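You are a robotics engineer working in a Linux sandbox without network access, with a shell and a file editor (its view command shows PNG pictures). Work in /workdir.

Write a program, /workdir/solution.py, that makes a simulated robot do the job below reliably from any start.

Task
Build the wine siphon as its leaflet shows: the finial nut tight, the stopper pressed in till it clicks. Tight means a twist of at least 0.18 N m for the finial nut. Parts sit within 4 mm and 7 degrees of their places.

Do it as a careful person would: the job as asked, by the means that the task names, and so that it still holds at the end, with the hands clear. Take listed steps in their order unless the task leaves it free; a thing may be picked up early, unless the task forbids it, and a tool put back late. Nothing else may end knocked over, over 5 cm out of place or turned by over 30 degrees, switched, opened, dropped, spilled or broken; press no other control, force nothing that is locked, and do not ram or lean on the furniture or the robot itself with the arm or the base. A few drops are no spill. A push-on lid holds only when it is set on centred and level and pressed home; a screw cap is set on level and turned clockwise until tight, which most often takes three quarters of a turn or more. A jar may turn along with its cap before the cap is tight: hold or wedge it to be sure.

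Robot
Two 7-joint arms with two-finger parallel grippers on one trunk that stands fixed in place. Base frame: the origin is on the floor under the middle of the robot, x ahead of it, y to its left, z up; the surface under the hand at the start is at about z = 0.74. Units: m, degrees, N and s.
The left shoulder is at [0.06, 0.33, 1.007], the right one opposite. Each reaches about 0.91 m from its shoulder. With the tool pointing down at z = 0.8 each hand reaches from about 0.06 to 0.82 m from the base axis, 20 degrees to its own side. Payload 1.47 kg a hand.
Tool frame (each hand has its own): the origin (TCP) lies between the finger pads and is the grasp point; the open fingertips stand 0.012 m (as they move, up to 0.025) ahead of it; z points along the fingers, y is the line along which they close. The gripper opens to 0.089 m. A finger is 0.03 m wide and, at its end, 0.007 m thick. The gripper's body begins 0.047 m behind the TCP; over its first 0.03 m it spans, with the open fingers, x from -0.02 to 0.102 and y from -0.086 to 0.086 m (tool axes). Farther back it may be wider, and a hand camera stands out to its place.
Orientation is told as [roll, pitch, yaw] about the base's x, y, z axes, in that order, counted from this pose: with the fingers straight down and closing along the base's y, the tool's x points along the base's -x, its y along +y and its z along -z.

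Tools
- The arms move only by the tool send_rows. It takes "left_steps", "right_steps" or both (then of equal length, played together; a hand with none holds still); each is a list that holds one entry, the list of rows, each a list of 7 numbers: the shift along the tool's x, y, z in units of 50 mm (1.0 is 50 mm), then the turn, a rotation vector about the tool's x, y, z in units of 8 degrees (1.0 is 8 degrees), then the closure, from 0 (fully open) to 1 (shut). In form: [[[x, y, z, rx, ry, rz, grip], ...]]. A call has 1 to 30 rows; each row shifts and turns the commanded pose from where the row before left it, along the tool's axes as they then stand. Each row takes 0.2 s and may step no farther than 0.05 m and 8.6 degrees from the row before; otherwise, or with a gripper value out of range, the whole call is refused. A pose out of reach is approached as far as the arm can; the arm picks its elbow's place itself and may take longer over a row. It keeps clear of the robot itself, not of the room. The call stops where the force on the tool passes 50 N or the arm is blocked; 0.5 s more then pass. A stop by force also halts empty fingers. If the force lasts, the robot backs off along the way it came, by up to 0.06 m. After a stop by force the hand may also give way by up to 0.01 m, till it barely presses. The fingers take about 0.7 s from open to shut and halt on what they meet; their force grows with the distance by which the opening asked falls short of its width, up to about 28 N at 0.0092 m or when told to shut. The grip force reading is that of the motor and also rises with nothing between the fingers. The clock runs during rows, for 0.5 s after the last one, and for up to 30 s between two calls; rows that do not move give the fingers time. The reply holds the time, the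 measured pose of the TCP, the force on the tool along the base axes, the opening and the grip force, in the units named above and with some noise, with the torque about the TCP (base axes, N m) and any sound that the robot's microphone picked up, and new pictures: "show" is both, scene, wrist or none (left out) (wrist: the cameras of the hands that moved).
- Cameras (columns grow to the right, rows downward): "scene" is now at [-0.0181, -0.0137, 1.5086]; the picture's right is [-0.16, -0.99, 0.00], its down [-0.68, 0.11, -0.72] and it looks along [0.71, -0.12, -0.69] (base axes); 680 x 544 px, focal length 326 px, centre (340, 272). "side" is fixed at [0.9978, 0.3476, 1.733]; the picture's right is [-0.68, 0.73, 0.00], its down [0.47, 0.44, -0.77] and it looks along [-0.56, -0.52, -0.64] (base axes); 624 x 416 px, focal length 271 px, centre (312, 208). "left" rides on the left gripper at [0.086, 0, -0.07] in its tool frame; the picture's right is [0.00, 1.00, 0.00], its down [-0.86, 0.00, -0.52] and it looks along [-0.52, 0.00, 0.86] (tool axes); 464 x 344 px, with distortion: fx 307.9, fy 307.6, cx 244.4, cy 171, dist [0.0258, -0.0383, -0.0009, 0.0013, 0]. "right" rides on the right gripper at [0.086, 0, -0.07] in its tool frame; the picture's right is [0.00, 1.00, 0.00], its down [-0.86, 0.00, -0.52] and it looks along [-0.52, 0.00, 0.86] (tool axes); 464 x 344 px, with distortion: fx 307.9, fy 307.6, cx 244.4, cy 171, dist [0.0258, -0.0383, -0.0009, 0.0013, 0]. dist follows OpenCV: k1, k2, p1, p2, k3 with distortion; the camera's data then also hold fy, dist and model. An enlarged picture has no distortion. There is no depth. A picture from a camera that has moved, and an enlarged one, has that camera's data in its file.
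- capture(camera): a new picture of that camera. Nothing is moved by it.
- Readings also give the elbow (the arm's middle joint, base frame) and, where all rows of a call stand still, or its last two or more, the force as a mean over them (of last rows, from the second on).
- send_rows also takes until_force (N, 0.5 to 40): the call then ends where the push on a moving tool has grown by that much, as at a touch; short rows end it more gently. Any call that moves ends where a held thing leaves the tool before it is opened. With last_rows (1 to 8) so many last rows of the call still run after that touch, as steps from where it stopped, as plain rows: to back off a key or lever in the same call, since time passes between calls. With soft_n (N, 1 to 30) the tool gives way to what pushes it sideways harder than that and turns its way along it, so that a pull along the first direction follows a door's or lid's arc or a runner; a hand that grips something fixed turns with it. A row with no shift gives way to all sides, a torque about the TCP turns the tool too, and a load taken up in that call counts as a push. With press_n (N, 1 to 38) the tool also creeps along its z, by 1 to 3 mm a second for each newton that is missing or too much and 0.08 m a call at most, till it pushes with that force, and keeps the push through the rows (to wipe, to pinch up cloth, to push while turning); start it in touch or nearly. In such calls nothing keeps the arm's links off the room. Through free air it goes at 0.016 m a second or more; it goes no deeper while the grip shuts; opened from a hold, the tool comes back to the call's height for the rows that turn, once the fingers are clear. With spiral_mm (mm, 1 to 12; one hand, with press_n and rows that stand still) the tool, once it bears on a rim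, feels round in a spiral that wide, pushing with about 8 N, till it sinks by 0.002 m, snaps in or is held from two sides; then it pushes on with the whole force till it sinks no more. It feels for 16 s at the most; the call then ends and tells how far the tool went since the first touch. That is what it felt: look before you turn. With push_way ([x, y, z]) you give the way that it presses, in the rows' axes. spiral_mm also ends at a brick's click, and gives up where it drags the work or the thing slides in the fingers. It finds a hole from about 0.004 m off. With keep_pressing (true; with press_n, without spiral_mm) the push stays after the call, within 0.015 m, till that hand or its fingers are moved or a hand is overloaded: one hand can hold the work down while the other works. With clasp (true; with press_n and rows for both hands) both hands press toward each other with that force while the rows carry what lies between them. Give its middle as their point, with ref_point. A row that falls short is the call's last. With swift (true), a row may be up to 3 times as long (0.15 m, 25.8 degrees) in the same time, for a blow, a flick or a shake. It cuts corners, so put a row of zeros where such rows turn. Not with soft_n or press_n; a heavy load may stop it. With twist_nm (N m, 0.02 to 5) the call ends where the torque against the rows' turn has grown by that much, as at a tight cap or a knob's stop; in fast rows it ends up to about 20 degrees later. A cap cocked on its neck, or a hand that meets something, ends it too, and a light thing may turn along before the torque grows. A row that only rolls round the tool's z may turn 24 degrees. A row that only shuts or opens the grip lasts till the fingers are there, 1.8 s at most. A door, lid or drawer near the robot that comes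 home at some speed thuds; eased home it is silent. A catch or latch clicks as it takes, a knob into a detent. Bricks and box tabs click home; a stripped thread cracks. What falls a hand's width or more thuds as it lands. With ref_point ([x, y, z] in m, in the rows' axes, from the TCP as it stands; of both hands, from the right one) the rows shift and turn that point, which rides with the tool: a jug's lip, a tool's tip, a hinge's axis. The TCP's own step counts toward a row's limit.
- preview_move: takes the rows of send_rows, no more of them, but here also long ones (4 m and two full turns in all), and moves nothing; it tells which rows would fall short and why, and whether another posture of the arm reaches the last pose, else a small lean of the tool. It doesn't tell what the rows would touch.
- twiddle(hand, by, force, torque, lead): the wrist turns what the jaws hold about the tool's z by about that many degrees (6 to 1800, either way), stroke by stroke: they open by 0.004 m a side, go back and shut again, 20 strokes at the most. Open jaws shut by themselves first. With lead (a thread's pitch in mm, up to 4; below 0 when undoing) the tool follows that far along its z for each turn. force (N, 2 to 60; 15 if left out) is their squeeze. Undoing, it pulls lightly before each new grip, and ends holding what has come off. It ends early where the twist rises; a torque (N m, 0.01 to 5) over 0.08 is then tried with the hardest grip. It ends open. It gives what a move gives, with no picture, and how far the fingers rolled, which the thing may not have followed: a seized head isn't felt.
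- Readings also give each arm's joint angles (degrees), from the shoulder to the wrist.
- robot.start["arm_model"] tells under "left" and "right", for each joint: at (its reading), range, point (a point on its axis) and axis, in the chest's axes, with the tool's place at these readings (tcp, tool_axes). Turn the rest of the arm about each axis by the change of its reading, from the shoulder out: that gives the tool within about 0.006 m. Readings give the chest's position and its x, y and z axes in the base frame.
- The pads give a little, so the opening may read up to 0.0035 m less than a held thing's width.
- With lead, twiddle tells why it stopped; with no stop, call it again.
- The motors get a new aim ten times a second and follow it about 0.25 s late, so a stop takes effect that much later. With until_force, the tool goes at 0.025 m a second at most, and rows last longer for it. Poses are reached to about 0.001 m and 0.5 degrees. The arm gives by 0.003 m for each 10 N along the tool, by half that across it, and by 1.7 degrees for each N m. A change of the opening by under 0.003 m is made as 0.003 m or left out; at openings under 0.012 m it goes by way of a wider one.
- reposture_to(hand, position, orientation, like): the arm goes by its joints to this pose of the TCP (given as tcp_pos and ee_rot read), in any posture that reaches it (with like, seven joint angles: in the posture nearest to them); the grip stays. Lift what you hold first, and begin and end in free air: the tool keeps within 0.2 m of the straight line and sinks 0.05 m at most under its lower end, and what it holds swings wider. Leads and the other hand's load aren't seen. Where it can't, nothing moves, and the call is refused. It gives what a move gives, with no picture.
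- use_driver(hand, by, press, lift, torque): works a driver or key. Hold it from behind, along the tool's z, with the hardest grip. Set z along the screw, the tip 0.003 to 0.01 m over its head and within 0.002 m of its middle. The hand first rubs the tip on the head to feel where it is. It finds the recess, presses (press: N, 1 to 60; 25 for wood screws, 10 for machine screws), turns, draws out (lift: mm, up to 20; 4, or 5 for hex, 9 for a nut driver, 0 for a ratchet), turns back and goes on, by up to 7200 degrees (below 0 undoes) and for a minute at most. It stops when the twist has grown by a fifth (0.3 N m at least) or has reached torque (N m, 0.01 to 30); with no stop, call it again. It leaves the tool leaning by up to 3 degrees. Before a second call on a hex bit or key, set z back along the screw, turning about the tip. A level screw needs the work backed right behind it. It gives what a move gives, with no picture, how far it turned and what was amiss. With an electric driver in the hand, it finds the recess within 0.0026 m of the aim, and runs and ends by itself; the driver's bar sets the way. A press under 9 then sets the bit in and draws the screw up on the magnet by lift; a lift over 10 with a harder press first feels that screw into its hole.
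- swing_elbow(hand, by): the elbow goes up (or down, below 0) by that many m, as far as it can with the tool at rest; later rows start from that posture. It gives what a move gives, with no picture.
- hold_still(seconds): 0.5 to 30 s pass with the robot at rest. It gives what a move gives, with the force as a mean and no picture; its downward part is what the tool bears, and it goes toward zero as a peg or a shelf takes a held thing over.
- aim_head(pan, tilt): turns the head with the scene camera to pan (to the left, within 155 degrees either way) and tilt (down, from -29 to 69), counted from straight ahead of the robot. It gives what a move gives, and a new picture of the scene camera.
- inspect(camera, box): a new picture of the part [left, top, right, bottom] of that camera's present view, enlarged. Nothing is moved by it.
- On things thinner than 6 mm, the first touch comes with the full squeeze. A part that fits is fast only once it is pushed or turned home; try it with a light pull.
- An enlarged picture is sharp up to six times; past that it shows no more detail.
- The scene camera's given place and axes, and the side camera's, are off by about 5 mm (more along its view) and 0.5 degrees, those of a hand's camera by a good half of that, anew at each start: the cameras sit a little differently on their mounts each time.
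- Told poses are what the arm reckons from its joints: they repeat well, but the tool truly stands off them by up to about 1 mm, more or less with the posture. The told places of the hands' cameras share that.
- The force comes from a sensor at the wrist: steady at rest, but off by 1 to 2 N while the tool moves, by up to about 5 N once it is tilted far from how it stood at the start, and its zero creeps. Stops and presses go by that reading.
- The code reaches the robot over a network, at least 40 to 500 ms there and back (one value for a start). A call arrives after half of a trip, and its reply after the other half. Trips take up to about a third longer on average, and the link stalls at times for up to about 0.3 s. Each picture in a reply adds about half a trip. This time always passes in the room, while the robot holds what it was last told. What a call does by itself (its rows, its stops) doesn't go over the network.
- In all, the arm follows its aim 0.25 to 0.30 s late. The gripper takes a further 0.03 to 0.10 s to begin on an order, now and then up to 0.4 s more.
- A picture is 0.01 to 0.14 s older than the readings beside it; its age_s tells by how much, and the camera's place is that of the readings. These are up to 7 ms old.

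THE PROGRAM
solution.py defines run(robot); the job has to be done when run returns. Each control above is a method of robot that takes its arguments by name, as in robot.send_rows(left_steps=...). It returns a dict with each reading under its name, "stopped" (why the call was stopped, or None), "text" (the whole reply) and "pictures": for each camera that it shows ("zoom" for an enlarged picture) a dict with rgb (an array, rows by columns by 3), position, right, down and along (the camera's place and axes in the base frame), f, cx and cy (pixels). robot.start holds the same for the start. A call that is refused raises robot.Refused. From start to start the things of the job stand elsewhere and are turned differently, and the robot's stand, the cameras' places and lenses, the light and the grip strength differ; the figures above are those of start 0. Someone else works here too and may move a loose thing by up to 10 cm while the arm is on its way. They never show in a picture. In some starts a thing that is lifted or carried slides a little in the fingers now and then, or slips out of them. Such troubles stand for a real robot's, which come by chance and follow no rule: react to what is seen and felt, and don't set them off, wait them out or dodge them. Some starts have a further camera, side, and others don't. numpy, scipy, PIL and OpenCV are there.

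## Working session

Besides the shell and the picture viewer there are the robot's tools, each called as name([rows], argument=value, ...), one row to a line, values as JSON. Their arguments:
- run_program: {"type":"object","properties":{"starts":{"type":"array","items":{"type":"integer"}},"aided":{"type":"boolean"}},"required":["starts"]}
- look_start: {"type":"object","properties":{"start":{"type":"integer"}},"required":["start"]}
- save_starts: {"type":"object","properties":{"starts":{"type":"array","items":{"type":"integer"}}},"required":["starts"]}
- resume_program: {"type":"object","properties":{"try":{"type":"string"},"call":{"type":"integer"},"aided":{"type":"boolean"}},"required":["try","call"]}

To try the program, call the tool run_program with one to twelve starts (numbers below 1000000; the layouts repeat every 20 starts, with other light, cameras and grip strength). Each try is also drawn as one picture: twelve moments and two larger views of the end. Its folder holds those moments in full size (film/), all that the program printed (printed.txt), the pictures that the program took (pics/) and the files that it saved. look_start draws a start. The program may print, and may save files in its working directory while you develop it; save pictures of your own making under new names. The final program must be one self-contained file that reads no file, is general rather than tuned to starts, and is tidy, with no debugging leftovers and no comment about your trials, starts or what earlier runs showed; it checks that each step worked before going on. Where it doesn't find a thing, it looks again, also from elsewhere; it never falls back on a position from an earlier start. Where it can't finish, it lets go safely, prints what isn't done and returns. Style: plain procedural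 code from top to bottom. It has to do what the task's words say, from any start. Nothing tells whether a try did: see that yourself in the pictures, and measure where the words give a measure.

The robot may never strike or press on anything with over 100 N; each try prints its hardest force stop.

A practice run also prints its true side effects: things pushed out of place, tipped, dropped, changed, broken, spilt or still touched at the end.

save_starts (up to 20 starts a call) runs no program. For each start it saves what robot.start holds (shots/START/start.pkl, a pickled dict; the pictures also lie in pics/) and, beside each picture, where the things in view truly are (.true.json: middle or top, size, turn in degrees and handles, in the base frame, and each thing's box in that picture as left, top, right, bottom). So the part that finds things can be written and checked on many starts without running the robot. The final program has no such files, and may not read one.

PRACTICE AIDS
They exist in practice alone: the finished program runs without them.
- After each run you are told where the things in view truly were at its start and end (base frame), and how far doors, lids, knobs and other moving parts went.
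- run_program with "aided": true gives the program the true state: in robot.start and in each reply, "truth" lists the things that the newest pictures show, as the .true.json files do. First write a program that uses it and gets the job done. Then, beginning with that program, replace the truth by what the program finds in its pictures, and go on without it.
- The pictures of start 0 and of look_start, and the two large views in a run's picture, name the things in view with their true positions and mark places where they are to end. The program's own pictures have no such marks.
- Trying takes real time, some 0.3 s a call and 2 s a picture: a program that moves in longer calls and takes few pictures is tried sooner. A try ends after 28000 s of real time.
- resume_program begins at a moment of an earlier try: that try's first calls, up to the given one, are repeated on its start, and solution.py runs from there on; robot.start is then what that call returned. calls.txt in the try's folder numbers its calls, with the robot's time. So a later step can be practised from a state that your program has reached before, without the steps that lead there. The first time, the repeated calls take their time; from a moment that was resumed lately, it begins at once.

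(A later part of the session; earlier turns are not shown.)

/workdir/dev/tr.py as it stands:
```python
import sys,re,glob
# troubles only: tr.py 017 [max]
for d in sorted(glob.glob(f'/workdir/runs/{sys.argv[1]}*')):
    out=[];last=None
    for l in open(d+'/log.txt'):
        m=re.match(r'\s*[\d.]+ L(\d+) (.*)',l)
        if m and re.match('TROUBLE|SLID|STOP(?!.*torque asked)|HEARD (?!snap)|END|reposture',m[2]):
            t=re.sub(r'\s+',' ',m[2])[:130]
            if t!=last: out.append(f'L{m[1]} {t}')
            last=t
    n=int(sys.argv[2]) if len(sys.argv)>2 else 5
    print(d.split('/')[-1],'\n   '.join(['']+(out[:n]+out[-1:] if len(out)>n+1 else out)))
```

run_program(starts=[120,121,122,123,124,125,126,127,128,129,130,131], aided=true)

```text
start 120: the program ran to its end; ended at 1242 s after 463 calls; force stops 0; side effects: none; picture: runs/021_start120/film.png
truly, at the start (base frame, m): copper drip dish middle [0.495, -0.07, 0.747], turned -24.0 degrees; stoneware tasting cup middle [0.498, 0.073, 0.764], turned 38.0 degrees; square iron post middle [0.633, 0.108, 0.813], turned -96.0 degrees; ring arm middle [0.644, -0.285, 0.746], turned 11.0 degrees; iron vine leaf middle [0.508, -0.331, 0.746], turned 18.0 degrees; cork ring middle [0.671, -0.467, 0.749], turned -94.0 degrees; siphon flask middle [0.65, 0.282, 0.823], turned 84.0 degrees; ice tube middle [0.642, 0.202, 0.786], turned 84.0 degrees; finial nut middle [0.503, -0.183, 0.753], turned -90.0 degrees; tube stopper middle [0.637, 0.156, 0.757], turned 84.0 degrees; siphon foot middle [0.63, -0.09, 0.768], turned -90.0 degrees; siphon leaflet middle [0.844, -0.341, 0.873], turned -86.0 degrees; parts holder middle [0.642, 0.2, 0.768], turned -96.0 degrees; tap leaflet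 middle [0.811, 0.13, 0.873], turned 90.0 degrees
truly, at the end (base frame, m): copper drip dish middle [0.63, -0.051, 0.763], turned -24.0 degrees; stoneware tasting cup middle [0.629, -0.051, 0.784], turned 100.0 degrees; square iron post middle [0.63, -0.139, 0.824], turned -180.0 degrees; ring arm middle [0.63, -0.083, 0.863], turned -90.0 degrees; iron vine leaf middle [0.629, -0.164, 0.876], turned -91.0 degrees; cork ring middle [0.629, -0.05, 0.87], turned -91.0 degrees; siphon flask middle [0.63, -0.051, 0.906], turned 89.0 degrees; ice tube middle [0.629, -0.051, 0.954], turned 45.0 degrees; finial nut middle [0.63, -0.138, 0.899], turned 105.0 degrees; tube stopper middle [0.629, -0.05, 0.998], turned 117.0 degrees
The siphon is built.

start 121: the program ran to its end; ended at 1490 s after 449 calls; force stops 0; side effects: ws stopper on the floor; picture: runs/021_start121/film.png
truly, at the start (base frame, m): copper drip dish middle [0.387, 0.002, 0.747], turned 103.0 degrees; stoneware tasting cup middle [0.384, 0.266, 0.764], turned -7.0 degrees; square iron post middle [0.555, 0.157, 0.813], turned -88.0 degrees; ring arm middle [0.578, -0.22, 0.746], turned -100.0 degrees; iron vine leaf middle [0.422, -0.166, 0.746], turned -92.0 degrees; cork ring middle [0.436, -0.497, 0.749], turned 156.0 degrees; siphon flask middle [0.55, 0.332, 0.823], turned 92.0 degrees; ice tube middle [0.552, 0.252, 0.786], turned 92.0 degrees; finial nut middle [0.629, -0.352, 0.753], turned 172.0 degrees; tube stopper middle [0.554, 0.205, 0.757], turned 92.0 degrees; parts holder middle [0.553, 0.249, 0.768], turned -88.0 degrees; siphon foot middle [0.53, 0.01, 0.768], turned -90.0 degrees; tap leaflet middle [0.711, 0.23, 0.873], turned 90.0 degrees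; siphon leaflet middle [0.781, -0.24, 0.873], turned -88.0 degrees
truly, at the end (base frame, m): copper drip dish middle [0.531, 0.05, 0.763], turned 102.0 degrees; stoneware tasting cup middle [0.531, 0.05, 0.784], turned -89.0 degrees; square iron post middle [0.53, -0.039, 0.824], turned -90.0 degrees; ring arm middle [0.531, 0.017, 0.863], turned -91.0 degrees; iron vine leaf middle [0.53, -0.064, 0.876], turned -91.0 degrees; cork ring middle [0.531, 0.051, 0.87], turned -160.0 degrees; siphon flask middle [0.531, 0.052, 0.906], turned 76.0 degrees; ice tube middle [0.531, 0.052, 0.954], turned 89.0 degrees; finial nut middle [0.53, -0.038, 0.899], turned -87.0 degrees; tube stopper middle [0.352, 0.146, 0.012], turned 8.0 degrees; basket pin middle [0.585, -0.52, 0.769], turned 90.0 degrees; parts holder middle [0.553, 0.249, 0.768], turned -88.0 degrees; basket pin middle [0.585, -0.57, 0.769], turned 90.0 degrees; pin block middle [0.585, -0.545, 0.751], turned 90.0 degrees
Giving up, as the stopper could not be set in its place.
Not done: stopper.

start 122: the program ran to its end; ended at 1606 s after 566 calls; force stops 0; side effects: ws stopper on the floor; picture: runs/021_start122/film.png
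truly, at the start (base frame, m): copper drip dish middle [0.354, 0.126, 0.747], turned 99.0 degrees; stoneware tasting cup middle [0.424, 0.245, 0.764], turned 48.0 degrees; square iron post middle [0.51, 0.129, 0.813], turned -95.0 degrees; ring arm middle [0.403, -0.231, 0.746], turned 96.0 degrees; iron vine leaf middle [0.389, -0.059, 0.746], turned 163.0 degrees; cork ring middle [0.454, -0.498, 0.749], turned 151.0 degrees; siphon flask middle [0.524, 0.303, 0.823], turned 85.0 degrees; ice tube middle [0.517, 0.223, 0.786], turned 85.0 degrees; finial nut middle [0.508, -0.378, 0.753], turned -90.0 degrees; tube stopper middle [0.514, 0.176, 0.757], turned 85.0 degrees; parts holder middle [0.517, 0.221, 0.768], turned -95.0 degrees; siphon foot middle [0.53, -0.09, 0.768], turned -90.0 degrees; tap leaflet middle [0.711, 0.13, 0.873], turned 90.0 degrees; siphon leaflet middle [0.707, -0.348, 0.873], turned -88.0 degrees
truly, at the end (base frame, m): copper drip dish middle [0.53, -0.05, 0.763], turned 101.0 degrees; stoneware tasting cup middle [0.53, -0.051, 0.784], turned 33.0 degrees; square iron post middle [0.53, -0.139, 0.824], turned -90.0 degrees; ring arm middle [0.53, -0.083, 0.863], turned -90.0 degrees; iron vine leaf middle [0.529, -0.164, 0.876], turned -91.0 degrees; cork ring middle [0.53, -0.049, 0.87], turned -165.0 degrees; siphon flask middle [0.53, -0.049, 0.906], turned 61.0 degrees; ice tube middle [0.529, -0.048, 0.954], turned 45.0 degrees; finial nut middle [0.53, -0.138, 0.899], turned -3.0 degrees; tube stopper middle [0.177, 0.123, 0.013], turned 89.0 degrees; basket pin middle [0.585, -0.62, 0.769], turned 90.0 degrees; basket pin middle [0.585, -0.67, 0.769], turned 90.0 degrees; pin block middle [0.585, -0.645, 0.751], turned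 90.0 degrees; thrust plate middle [0.695, -0.645, 0.751], turned 90.0 degrees; siphon leaflet middle [0.707, -0.348, 0.873], turned -88.0 degrees; press block middle [0.695, -0.74, 0.753], turned 90.0 degrees
CRASH         ^^^^^^^^^^^^^^^^^^^^^^^^^^^^^^^^^^^^^^^
RuntimeError: too many troubles

start 123: the program ran to its end; ended at 1445 s after 403 calls; force stops 0; side effects: none; picture: runs/021_start123/film.png
truly, at the start (base frame, m): copper drip dish middle [0.381, 0.071, 0.747], turned 30.0 degrees; stoneware tasting cup middle [0.402, -0.162, 0.764], turned 94.0 degrees; square iron post middle [0.519, 0.073, 0.813], turned -84.0 degrees; ring arm middle [0.548, -0.387, 0.746], turned -73.0 degrees; iron vine leaf middle [0.543, -0.555, 0.746], turned 26.0 degrees; cork ring middle [0.407, -0.534, 0.749], turned -161.0 degrees; siphon flask middle [0.501, 0.247, 0.823], turned 96.0 degrees; ice tube middle [0.509, 0.167, 0.786], turned 96.0 degrees; finial nut middle [0.421, -0.268, 0.753], turned -107.0 degrees; tube stopper middle [0.514, 0.12, 0.757], turned 96.0 degrees; parts holder middle [0.509, 0.165, 0.768], turned -84.0 degrees; tap leaflet middle [0.711, 0.08, 0.873], turned 90.0 degrees; siphon foot middle [0.53, -0.14, 0.768], turned -90.0 degrees
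truly, at the end (base frame, m): copper drip dish middle [0.53, -0.1, 0.763], turned 30.0 degrees; stoneware tasting cup middle [0.529, -0.099, 0.784], turned 94.0 degrees; square iron post middle [0.53, -0.189, 0.824], turned -90.0 degrees; ring arm middle [0.531, -0.133, 0.863], turned -91.0 degrees; iron vine leaf middle [0.529, -0.214, 0.876], turned -91.0 degrees; cork ring middle [0.53, -0.099, 0.87], turned -116.0 degrees; siphon flask middle [0.53, -0.1, 0.906], turned 60.0 degrees; ice tube middle [0.53, -0.099, 0.954], turned 90.0 degrees; finial nut middle [0.53, -0.188, 0.899], turned -70.0 degrees; tube stopper middle [0.671, 0.079, 0.756], turned -64.0 degrees; parts holder middle [0.509, 0.165, 0.768], turned -84.0 degrees
Giving up, as the stopper could not be set in its place.
Not done: stopper.

start 124: the program ran to its end; ended at 1075 s after 304 calls; force stops 0; side effects: none; picture: runs/021_start124/film.png
truly, at the start (base frame, m): copper drip dish middle [0.415, 0.24, 0.747], turned -102.0 degrees; stoneware tasting cup middle [0.458, 0.054, 0.764], turned -5.0 degrees; square iron post middle [0.54, 0.121, 0.813], turned -90.0 degrees; ring arm middle [0.59, -0.491, 0.746], turned -57.0 degrees; iron vine leaf middle [0.365, -0.385, 0.746], turned 93.0 degrees; cork ring middle [0.496, -0.28, 0.749], turned -49.0 degrees; siphon flask middle [0.541, 0.296, 0.823], turned 90.0 degrees; ice tube middle [0.54, 0.216, 0.786], turned 90.0 degrees; finial nut middle [0.488, -0.411, 0.753], turned -80.0 degrees; tube stopper middle [0.54, 0.169, 0.757], turned 90.0 degrees; siphon foot middle [0.53, -0.09, 0.768], turned -90.0 degrees; parts holder middle [0.54, 0.213, 0.768], turned -90.0 degrees; tap leaflet middle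 [0.711, 0.13, 0.873], turned 90.0 degrees; siphon leaflet middle [0.796, -0.33, 0.873], turned -90.0 degrees
truly, at the end (base frame, m): copper drip dish middle [0.53, -0.049, 0.763], turned -112.0 degrees; stoneware tasting cup middle [0.53, -0.05, 0.784], turned -5.0 degrees; square iron post middle [0.53, -0.139, 0.824], turned -90.0 degrees; ring arm middle [0.53, -0.084, 0.863], turned -91.0 degrees; iron vine leaf middle [0.529, -0.164, 0.876], turned -91.0 degrees; cork ring middle [0.531, -0.05, 0.87], turned -48.0 degrees; siphon flask middle [0.694, 0.047, 0.782], turned -165.0 degrees; ice tube middle [0.54, 0.217, 0.786], turned 88.0 degrees; finial nut middle [0.53, -0.138, 0.899], turned -103.0 degrees; tube stopper middle [0.54, 0.169, 0.757], turned 90.0 degrees; parts holder middle [0.54, 0.214, 0.768], turned -90.0 degrees; basket pin middle [0.585, -0.62, 0.769], turned 90.0 degrees
Giving up, as the flask could not be set in its place.
Not done: flask, tube, stopper.

start 125: the program ran to its end; ended at 1229 s after 366 calls; force stops 0; side effects: none; picture: runs/021_start125/film.png
truly, at the start (base frame, m): copper drip dish middle [0.537, 0.154, 0.747], turned -25.0 degrees; stoneware tasting cup middle [0.534, 0.268, 0.764], turned 179.0 degrees; square iron post middle [0.698, 0.052, 0.813], turned -89.0 degrees; ring arm middle [0.615, -0.289, 0.746], turned -84.0 degrees; iron vine leaf middle [0.571, 0.061, 0.746], turned 166.0 degrees; cork ring middle [0.582, -0.523, 0.749], turned 50.0 degrees; siphon flask middle [0.695, 0.227, 0.823], turned 91.0 degrees; ice tube middle [0.696, 0.147, 0.786], turned 91.0 degrees; finial nut middle [0.548, -0.398, 0.753], turned -71.0 degrees; tube stopper middle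 [0.697, 0.1, 0.757], turned 91.0 degrees; siphon foot middle [0.68, -0.09, 0.768], turned -90.0 degrees; parts holder middle [0.696, 0.144, 0.768], turned -89.0 degrees
truly, at the end (base frame, m): copper drip dish middle [0.68, -0.049, 0.763], turned -41.0 degrees; stoneware tasting cup middle [0.681, -0.05, 0.784], turned -70.0 degrees; square iron post middle [0.68, -0.139, 0.824], turned -90.0 degrees; ring arm middle [0.681, -0.083, 0.863], turned -91.0 degrees; iron vine leaf middle [0.68, -0.164, 0.876], turned -90.0 degrees; cork ring middle [0.68, -0.049, 0.87], turned 4.0 degrees; siphon flask middle [0.679, -0.048, 0.906], turned 45.0 degrees; ice tube middle [0.679, -0.049, 0.954], turned 132.0 degrees; finial nut middle [0.68, -0.138, 0.899], turned -133.0 degrees; tube stopper middle [0.757, 0.106, 0.752], turned 167.0 degrees
Giving up, as the stopper could not be set in its place.
Not done: stopper.

start 126: the program ran to its end; ended at 1123 s after 393 calls; force stops 0; side effects: none; picture: runs/021_start126/film.png
truly, at the start (base frame, m): copper drip dish middle [0.564, -0.093, 0.747], turned 139.0 degrees; stoneware tasting cup middle [0.546, 0.088, 0.764], turned -152.0 degrees; square iron post middle [0.665, 0.106, 0.813], turned -98.0 degrees; ring arm middle [0.71, -0.474, 0.746], turned -24.0 degrees; iron vine leaf middle [0.587, -0.281, 0.746], turned 91.0 degrees; cork ring middle [0.741, -0.278, 0.749], turned -59.0 degrees; siphon flask middle [0.688, 0.279, 0.823], turned 82.0 degrees; ice tube middle [0.678, 0.2, 0.786], turned 82.0 degrees; finial nut middle [0.645, -0.379, 0.753], turned 23.0 degrees; tube stopper middle [0.672, 0.154, 0.757], turned 82.0 degrees; parts holder middle [0.678, 0.198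, 0.768], turned -98.0 degrees; siphon foot middle [0.68, -0.09, 0.768], turned -90.0 degrees
truly, at the end (base frame, m): copper drip dish middle [0.68, -0.05, 0.763], turned 139.0 degrees; stoneware tasting cup middle [0.679, -0.048, 0.784], turned -153.0 degrees; square iron post middle [0.68, -0.139, 0.824], turned 90.0 degrees; ring arm middle [0.68, -0.083, 0.863], turned -90.0 degrees; iron vine leaf middle [0.68, -0.164, 0.876], turned -91.0 degrees; cork ring middle [0.681, -0.05, 0.87], turned -74.0 degrees; siphon flask middle [0.681, -0.051, 0.906], turned 31.0 degrees; ice tube middle [0.682, -0.051, 0.954], turned 109.0 degrees; finial nut middle [0.681, -0.138, 0.899], turned 16.0 degrees; tube stopper middle [0.683, -0.051, 0.998], turned 36.0 degrees
The siphon is built.

start 127: the program ran to its end; ended at 872 s after 278 calls; force stops 0; side effects: none; picture: runs/021_start127/film.png
truly, at the start (base frame, m): copper drip dish middle [0.364, 0.183, 0.747], turned 178.0 degrees; stoneware tasting cup middle [0.372, 0.431, 0.764], turned -46.0 degrees; square iron post middle [0.488, 0.257, 0.813], turned -85.0 degrees; ring arm middle [0.478, -0.161, 0.746], turned -114.0 degrees; iron vine leaf middle [0.369, -0.336, 0.746], turned 34.0 degrees; cork ring middle [0.336, -0.033, 0.749], turned -18.0 degrees; siphon flask middle [0.472, 0.431, 0.823], turned 95.0 degrees; ice tube middle [0.479, 0.351, 0.786], turned 95.0 degrees; tube stopper middle [0.483, 0.305, 0.757], turned 95.0 degrees; parts holder middle [0.479, 0.349, 0.768], turned -85.0 degrees; tap leaflet middle [0.661, 0.28, 0.873], turned 90.0 degrees; siphon leaflet middle [0.681, -0.188, 0.873], turned -89.0 degrees; siphon foot middle [0.48, 0.06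, 0.768], turned -90.0 degrees
truly, at the end (base frame, m): copper drip dish middle [0.48, 0.1, 0.763], turned 178.0 degrees; stoneware tasting cup middle [0.48, 0.099, 0.784], turned -46.0 degrees; square iron post middle [0.354, 0.264, 0.747], turned 150.0 degrees; ring arm middle [0.478, -0.161, 0.746], turned -114.0 degrees; iron vine leaf middle [0.369, -0.336, 0.746], turned 34.0 degrees; cork ring middle [0.336, -0.033, 0.749], turned -18.0 degrees; siphon flask middle [0.472, 0.431, 0.823], turned 95.0 degrees; ice tube middle [0.479, 0.352, 0.786], turned 95.0 degrees; tube stopper middle [0.483, 0.305, 0.757], turned 95.0 degrees; parts holder middle [0.479, 0.349, 0.768], turned -85.0 degrees; basket pin middle [0.535, -0.47, 0.769], turned 90.0 degrees; basket pin middle [0.535, -0.52, 0.769], turned 90.0 degrees; pin block middle [0.535, -0.495, 0.751], turned 90.0 degrees; spindle wing nut middle [0.535, -0.62, 0.752], turned 90.0 degrees; tap leaflet middle [0.666, 0.28, 0.873], turned 91.0 degrees
Giving up, as the post could not be set in its place.
Not done: post, arm, leaf, nut, cork, flask, tube, stopper.

start 128: the program ran to its end; ended at 1004 s after 412 calls; force stops 0; side effects: none; picture: runs/021_start128/film.png
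truly, at the start (base frame, m): copper drip dish middle [0.475, 0.184, 0.747], turned 78.0 degrees; stoneware tasting cup middle [0.461, 0.001, 0.764], turned -71.0 degrees; square iron post middle [0.596, 0.074, 0.813], turned -93.0 degrees; ring arm middle [0.549, -0.323, 0.746], turned -70.0 degrees; iron vine leaf middle [0.452, -0.559, 0.746], turned 106.0 degrees; cork ring middle [0.428, -0.43, 0.749], turned -114.0 degrees; siphon flask middle [0.605, 0.249, 0.823], turned 87.0 degrees; ice tube middle [0.601, 0.169, 0.786], turned 87.0 degrees; finial nut middle [0.427, -0.293, 0.753], turned -79.0 degrees; tube stopper middle [0.599, 0.122, 0.757], turned 87.0 degrees; parts holder middle [0.601, 0.166, 0.768], turned -93.0 degrees; tap leaflet middle [0.761, 0.13, 0.873], turned 90.0 degrees; siphon foot middle [0.58, -0.09, 0.768], turned -90.0 degrees
truly, at the end (base frame, m): copper drip dish middle [0.58, -0.05, 0.763], turned 77.0 degrees; stoneware tasting cup middle [0.58, -0.049, 0.784], turned -72.0 degrees; square iron post middle [0.58, -0.139, 0.824], turned -90.0 degrees; ring arm middle [0.58, -0.083, 0.863], turned -91.0 degrees; iron vine leaf middle [0.579, -0.164, 0.876], turned -91.0 degrees; cork ring middle [0.581, -0.05, 0.87], turned -99.0 degrees; siphon flask middle [0.582, -0.05, 0.906], turned 45.0 degrees; ice tube middle [0.581, -0.051, 0.954], turned 19.0 degrees; finial nut middle [0.579, -0.138, 0.899], turned 11.0 degrees; tube stopper middle [0.581, -0.05, 0.998], turned 134.0 degrees
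The siphon is built.

start 129: the program ran to its end; ended at 356 s after 138 calls; force stops 0; side effects: none; picture: runs/021_start129/film.png
truly, at the start (base frame, m): copper drip dish middle [0.521, 0.071, 0.747], turned 114.0 degrees; stoneware tasting cup middle [0.495, -0.028, 0.764], turned -160.0 degrees; square iron post middle [0.618, 0.18, 0.813], turned -68.0 degrees; ring arm middle [0.614, -0.316, 0.746], turned -82.0 degrees; iron vine leaf middle [0.493, -0.118, 0.746], turned 39.0 degrees; cork ring middle [0.496, -0.416, 0.749], turned -141.0 degrees; siphon flask middle [0.554, 0.343, 0.823], turned 112.0 degrees; ice tube middle [0.583, 0.269, 0.786], turned 112.0 degrees; finial nut middle [0.636, -0.196, 0.753], turned -15.0 degrees; tube stopper middle [0.6, 0.225, 0.757], turned 112.0 degrees; parts holder middle [0.584, 0.266, 0.768], turned -68.0 degrees; siphon foot middle [0.63, -0.04, 0.768], turned -90.0 degrees; tap leaflet middle [0.811, 0.18, 0.873], turned 90.0 degrees
truly, at the end (base frame, m): copper drip dish middle [0.631, 0.0, 0.763], turned 113.0 degrees; stoneware tasting cup middle [0.631, 0.0, 0.784], turned -160.0 degrees; square iron post middle [0.702, 0.217, 0.751], turned -65.0 degrees; ring arm middle [0.614, -0.316, 0.746], turned -82.0 degrees; iron vine leaf middle [0.493, -0.118, 0.746], turned 39.0 degrees; cork ring middle [0.496, -0.416, 0.749], turned -141.0 degrees; siphon flask middle [0.554, 0.343, 0.823], turned 112.0 degrees; ice tube middle [0.583, 0.269, 0.786], turned 112.0 degrees; finial nut middle [0.497, -0.24, 0.757], turned -45.0 degrees; tube stopper middle [0.6, 0.225, 0.757], turned 112.0 degrees; parts holder middle [0.584, 0.266, 0.768], turned -68.0 degrees
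Giving up, as the post could not be set in its place.
Not done: post, arm, leaf, nut, cork, flask, tube, stopper.

start 130: the program ran to its end; ended at 608 s after 198 calls; force stops 0; side effects: none; picture: runs/021_start130/film.png
truly, at the start (base frame, m): copper drip dish middle [0.366, -0.031, 0.747], turned 85.0 degrees; stoneware tasting cup middle [0.378, 0.297, 0.764], turned 28.0 degrees; square iron post middle [0.464, 0.073, 0.813], turned -96.0 degrees; ring arm middle [0.437, -0.318, 0.746], turned 36.0 degrees; iron vine leaf middle [0.35, -0.158, 0.746], turned -102.0 degrees; cork ring middle [0.435, -0.472, 0.749], turned 77.0 degrees; siphon flask middle [0.483, 0.247, 0.823], turned 84.0 degrees; ice tube middle [0.474, 0.168, 0.786], turned 84.0 degrees; finial nut middle [0.512, -0.47, 0.753], turned -151.0 degrees; tube stopper middle [0.469, 0.121, 0.757], turned 84.0 degrees; parts holder middle [0.474, 0.165, 0.768], turned -96.0 degrees; tap leaflet middle [0.661, 0.13, 0.873], turned 90.0 degrees; siphon foot middle [0.48, -0.09, 0.768], turned -90.0 degrees; siphon leaflet middle [0.679, -0.341, 0.873], turned -89.0 degrees
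truly, at the end (base frame, m): copper drip dish middle [0.48, -0.05, 0.763], turned 87.0 degrees; stoneware tasting cup middle [0.478, -0.051, 0.784], turned 25.0 degrees; square iron post middle [0.516, 0.116, 0.747], turned 79.0 degrees; ring arm middle [0.437, -0.318, 0.746], turned 36.0 degrees; iron vine leaf middle [0.35, -0.158, 0.746], turned -102.0 degrees; cork ring middle [0.435, -0.472, 0.749], turned 77.0 degrees; siphon flask middle [0.482, 0.247, 0.823], turned 84.0 degrees; ice tube middle [0.474, 0.168, 0.786], turned 84.0 degrees; finial nut middle [0.336, -0.266, 0.757], turned -96.0 degrees; tube stopper middle [0.468, 0.122, 0.757], turned 86.0 degrees; parts holder middle [0.474, 0.165, 0.768], turned -96.0 degrees; siphon leaflet middle [0.679, -0.341, 0.873], turned -89.0 degrees; pin block middle [0.535, -0.645, 0.751], turned 90.0 degrees
Giving up, as the post could not be set in its place.
Not done: post, arm, leaf, nut, cork, flask, tube, stopper.

start 131: the program ran to its end; ended at 1092 s after 405 calls; force stops 0; side effects: none; picture: runs/021_start131/film.png
truly, at the start (base frame, m): copper drip dish middle [0.437, 0.116, 0.747], turned -175.0 degrees; stoneware tasting cup middle [0.372, 0.204, 0.764], turned -111.0 degrees; square iron post middle [0.546, 0.07, 0.813], turned -88.0 degrees; ring arm middle [0.436, -0.296, 0.746], turned -97.0 degrees; iron vine leaf middle [0.373, -0.012, 0.746], turned 175.0 degrees; cork ring middle [0.481, -0.503, 0.749], turned -129.0 degrees; siphon flask middle [0.54, 0.245, 0.823], turned 92.0 degrees; ice tube middle [0.542, 0.165, 0.786], turned 92.0 degrees; finial nut middle [0.43, -0.157, 0.753], turned 67.0 degrees; tube stopper middle [0.544, 0.118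, 0.757], turned 92.0 degrees; parts holder middle [0.543, 0.163, 0.768], turned -88.0 degrees; siphon foot middle [0.53, -0.09, 0.768], turned -90.0 degrees; tap leaflet middle [0.711, 0.13, 0.873], turned 90.0 degrees; siphon leaflet middle [0.794, -0.336, 0.873], turned -88.0 degrees
truly, at the end (base frame, m): copper drip dish middle [0.53, -0.05, 0.763], turned -176.0 degrees; stoneware tasting cup middle [0.529, -0.051, 0.784], turned -110.0 degrees; square iron post middle [0.53, -0.139, 0.824], turned -90.0 degrees; ring arm middle [0.53, -0.083, 0.863], turned -90.0 degrees; iron vine leaf middle [0.53, -0.164, 0.876], turned -91.0 degrees; cork ring middle [0.53, -0.05, 0.87], turned -83.0 degrees; siphon flask middle [0.53, -0.051, 0.906], turned 75.0 degrees; ice tube middle [0.529, -0.052, 0.954], turned 60.0 degrees; finial nut middle [0.53, -0.138, 0.899], turned 120.0 degrees; tube stopper middle [0.529, -0.051, 0.998], turned 103.0 degrees; basket pin middle [0.585, -0.62, 0.769], turned 90.0 degrees; parts holder middle [0.542, 0.163, 0.768], turned -88.0 degrees
The siphon is built.
```

```bash
cd /workdir; ls; ls dev dev/src; wc -l dev/src/*; ls runs | tail -20; cd dev; python3 tr.py 021 | cut -c1-260 | head -150
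```

```text
dev
pics
runs
shots
solution.py
start0
dev:
build.py
cal004.pkl
collect.py
common.py
ed.py
fall.sh
gather.py
hooks.py
inject.py
keep
lg.py
lib0.py
lib1.py
m_finger.py
m_foot.py
m_foot2.py
m_more.py
m_parts.py
meas.py
mkworld.py
mont.py
pm.py
rect.py
s_sheet.py
samples.py
sched.py
src
st.py
t_bias.py
t_cal.py
t_cal2.py
t_col.py
t_col2.py
t_det.py
t_fall.py
t_fit.py
t_plan.py
t_plan2.py
t_seg.py
top.py
tr.py
vs.py

dev/src:
00_head.py
10_shapes.py
20_vision.py
25_find.py
30_motion.py
40_plan.py
50_steps.py
   68 dev/src/00_head.py
  134 dev/src/10_shapes.py
  176 dev/src/20_vision.py
  386 dev/src/25_find.py
  110 dev/src/30_motion.py
  194 dev/src/40_plan.py
  624 dev/src/50_steps.py
 1692 total
020_start104
020_start105
020_start106
020_start107
020_start108
020_start109
020_start110
020_start112
021_start120
021_start121
021_start122
021_start123
021_start124
021_start125
021_start126
021_start127
021_start128
021_start129
021_start130
021_start131
021_start120 
   L0 reposture right [-128.1 60.4 140. 131.9 -34.7 99.6 -113.7]
   L19 TROUBLE cup an emulated slip
   L19 reposture right [ -19.8 -38.3 1. 134.9 0.6 83.3 -155.6]
   L32 TROUBLE post an emulated slip
   L47 reposture right [ 142.1 39.3 -166.4 134.5 8.8 84.4 -165. ]
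   L98 END real 2053 {'send_rows': 1302, 'reposture_to': 19, 'inspect': 171, 'preview_move': 60, 'twiddle': 218, 'hold_still': 7} cpu 149
021_start121 
   L18 TROUBLE dish the dish is not where it should be
   L31 TROUBLE cup an emulated slip
   L46 reposture left [-143.9 50.3 145.5 132.8 -25.7 92. -125. ]
   L48 TROUBLE post an emulated slip
   L58 TROUBLE arm an emulated slip
   L110 END real 2705 {'send_rows': 1356, 'inspect': 194, 'preview_move': 109, 'reposture_to': 8, 'twiddle': 229, 'hold_still': 2} cpu 538
021_start122 
   L10 TROUBLE nut an emulated slip
   L16 reposture right [ 135.4 41.2 -162. 134.7 11.8 85. -168.3]
   L24 reposture right [ -12.5 -38.6 -4. 135.1 -2.7 83.3 -151.8]
   L36 TROUBLE post an emulated slip
   L48 SLID arm
   L133 END real 2788 {'send_rows': 1517, 'inspect': 199, 'preview_move': 91, 'reposture_to': 7, 'hold_still': 4, 'twiddle': 242} cpu 534
021_start123 
   L10 TROUBLE nut an emulated slip
   L33 TROUBLE post an emulated slip
   L53 TROUBLE nut the right hand falls short of [ 0.402 -0.297 0.791 -45. 0. ]
   L53 STOP send_rows stopped in row 5 (right hand): the held thing left the tool; the commanded pose is now the measured one
   L81 TROUBLE stopper an emulated slip
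   L95 END real 2607 {'send_rows': 1345, 'inspect': 201, 'preview_move': 59, 'hold_still': 8, 'twiddle': 191, 'reposture_to': 2} cpu 530
021_start124 
   L34 TROUBLE leaf an emulated slip
   L58 TROUBLE flask an emulated slip
   L72 TROUBLE flask no hand can take the flask
   L72 END real 2203 {'send_rows': 901, 'inspect': 108, 'preview_move': 37, 'hold_still': 2, 'twiddle': 222} cpu 607
021_start125 
   L19 TROUBLE cup an emulated slip
   L28 SLID cup
   L30 reposture left [-122.3 65. 138.8 131.6 -37.7 103.1 -109.4]
   L32 TROUBLE post an emulated slip
   L69 TROUBLE tube an emulated slip
   L86 END real 2344 {'send_rows': 1123, 'inspect': 133, 'preview_move': 47, 'reposture_to': 5, 'hold_still': 2, 'twiddle': 230} cpu 494
021_start126 
   L14 TROUBLE dish the dish is not where it should be
   L32 TROUBLE post an emulated slip
   L48 reposture right [ 142.3 39.5 -166.4 134.7 8.4 84.2 -164.5]
   L72 TROUBLE tube an emulated slip
   L83 TROUBLE stopper an emulated slip
   L92 END real 1854 {'send_rows': 1156, 'inspect': 184, 'preview_move': 64, 'hold_still': 8, 'reposture_to': 5, 'twiddle': 204} cpu 117
021_start127 
   L10 TROUBLE nut an emulated slip
   L20 reposture right [ -14. -38.4 -2.7 134.9 -2.1 83.4 -152.3]
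   L32 TROUBLE post an emulated slip
   L58 STOP send_rows stopped in row 10 (left hand): the held thing left the tool; the commanded pose is now the measured one
   L58 TROUBLE post the left hand was stopped: stopped in row 10 (left hand): the held thing left the tool; the commanded pose is now the
   L74 END real 1479 {'send_rows': 813, 'inspect': 113, 'preview_move': 57, 'reposture_to': 2, 'hold_still': 2} cpu 307
021_start128 
   L10 TROUBLE nut an emulated slip
   L19 SLID nut
   L42 HEARD thud
   L42 TROUBLE leaf an emulated slip
   L47 STOP send_rows stopped in row 8 (right hand): the held thing left the tool; the commanded pose is now the measured one
   L98 END real 1724 {'send_rows': 1012, 'inspect': 153, 'preview_move': 75, 'twiddle': 235, 'reposture_to': 3, 'hold_still': 2} cpu 127
021_start129 
   L24 TROUBLE post an emulated slip
   L30 TROUBLE post no hand can take the post
   L30 END real 640 {'send_rows': 333, 'inspect': 48, 'preview_move': 21} cpu 120
021_start130 
   L9 TROUBLE nut the nut is not where it should be
   L19 SLID nut
   L32 TROUBLE post an emulated slip
   L47 TROUBLE post no hand can take the post
   L47 reposture left [ -12.9 -38.7 -4. 135.3 -2.5 83.1 -152.4]
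   L47 END real 1124 {'send_rows': 628, 'inspect': 76, 'preview_move': 29, 'hold_still': 1, 'reposture_to': 2} cpu 239
021_start131 
   L17 reposture right [ 130.1 42.2 -158.5 134.5 14.4 85.9 -171.4]
   L24 TROUBLE post an emulated slip
   L39 HEARD thud
   L39 TROUBLE leaf an emulated slip
   L64 TROUBLE flask an emulated slip
   L90 END real 1935 {'send_rows': 1161, 'inspect': 157, 'preview_move': 68, 'reposture_to': 8, 'twiddle': 188, 'hold_still': 1} cpu 160
```

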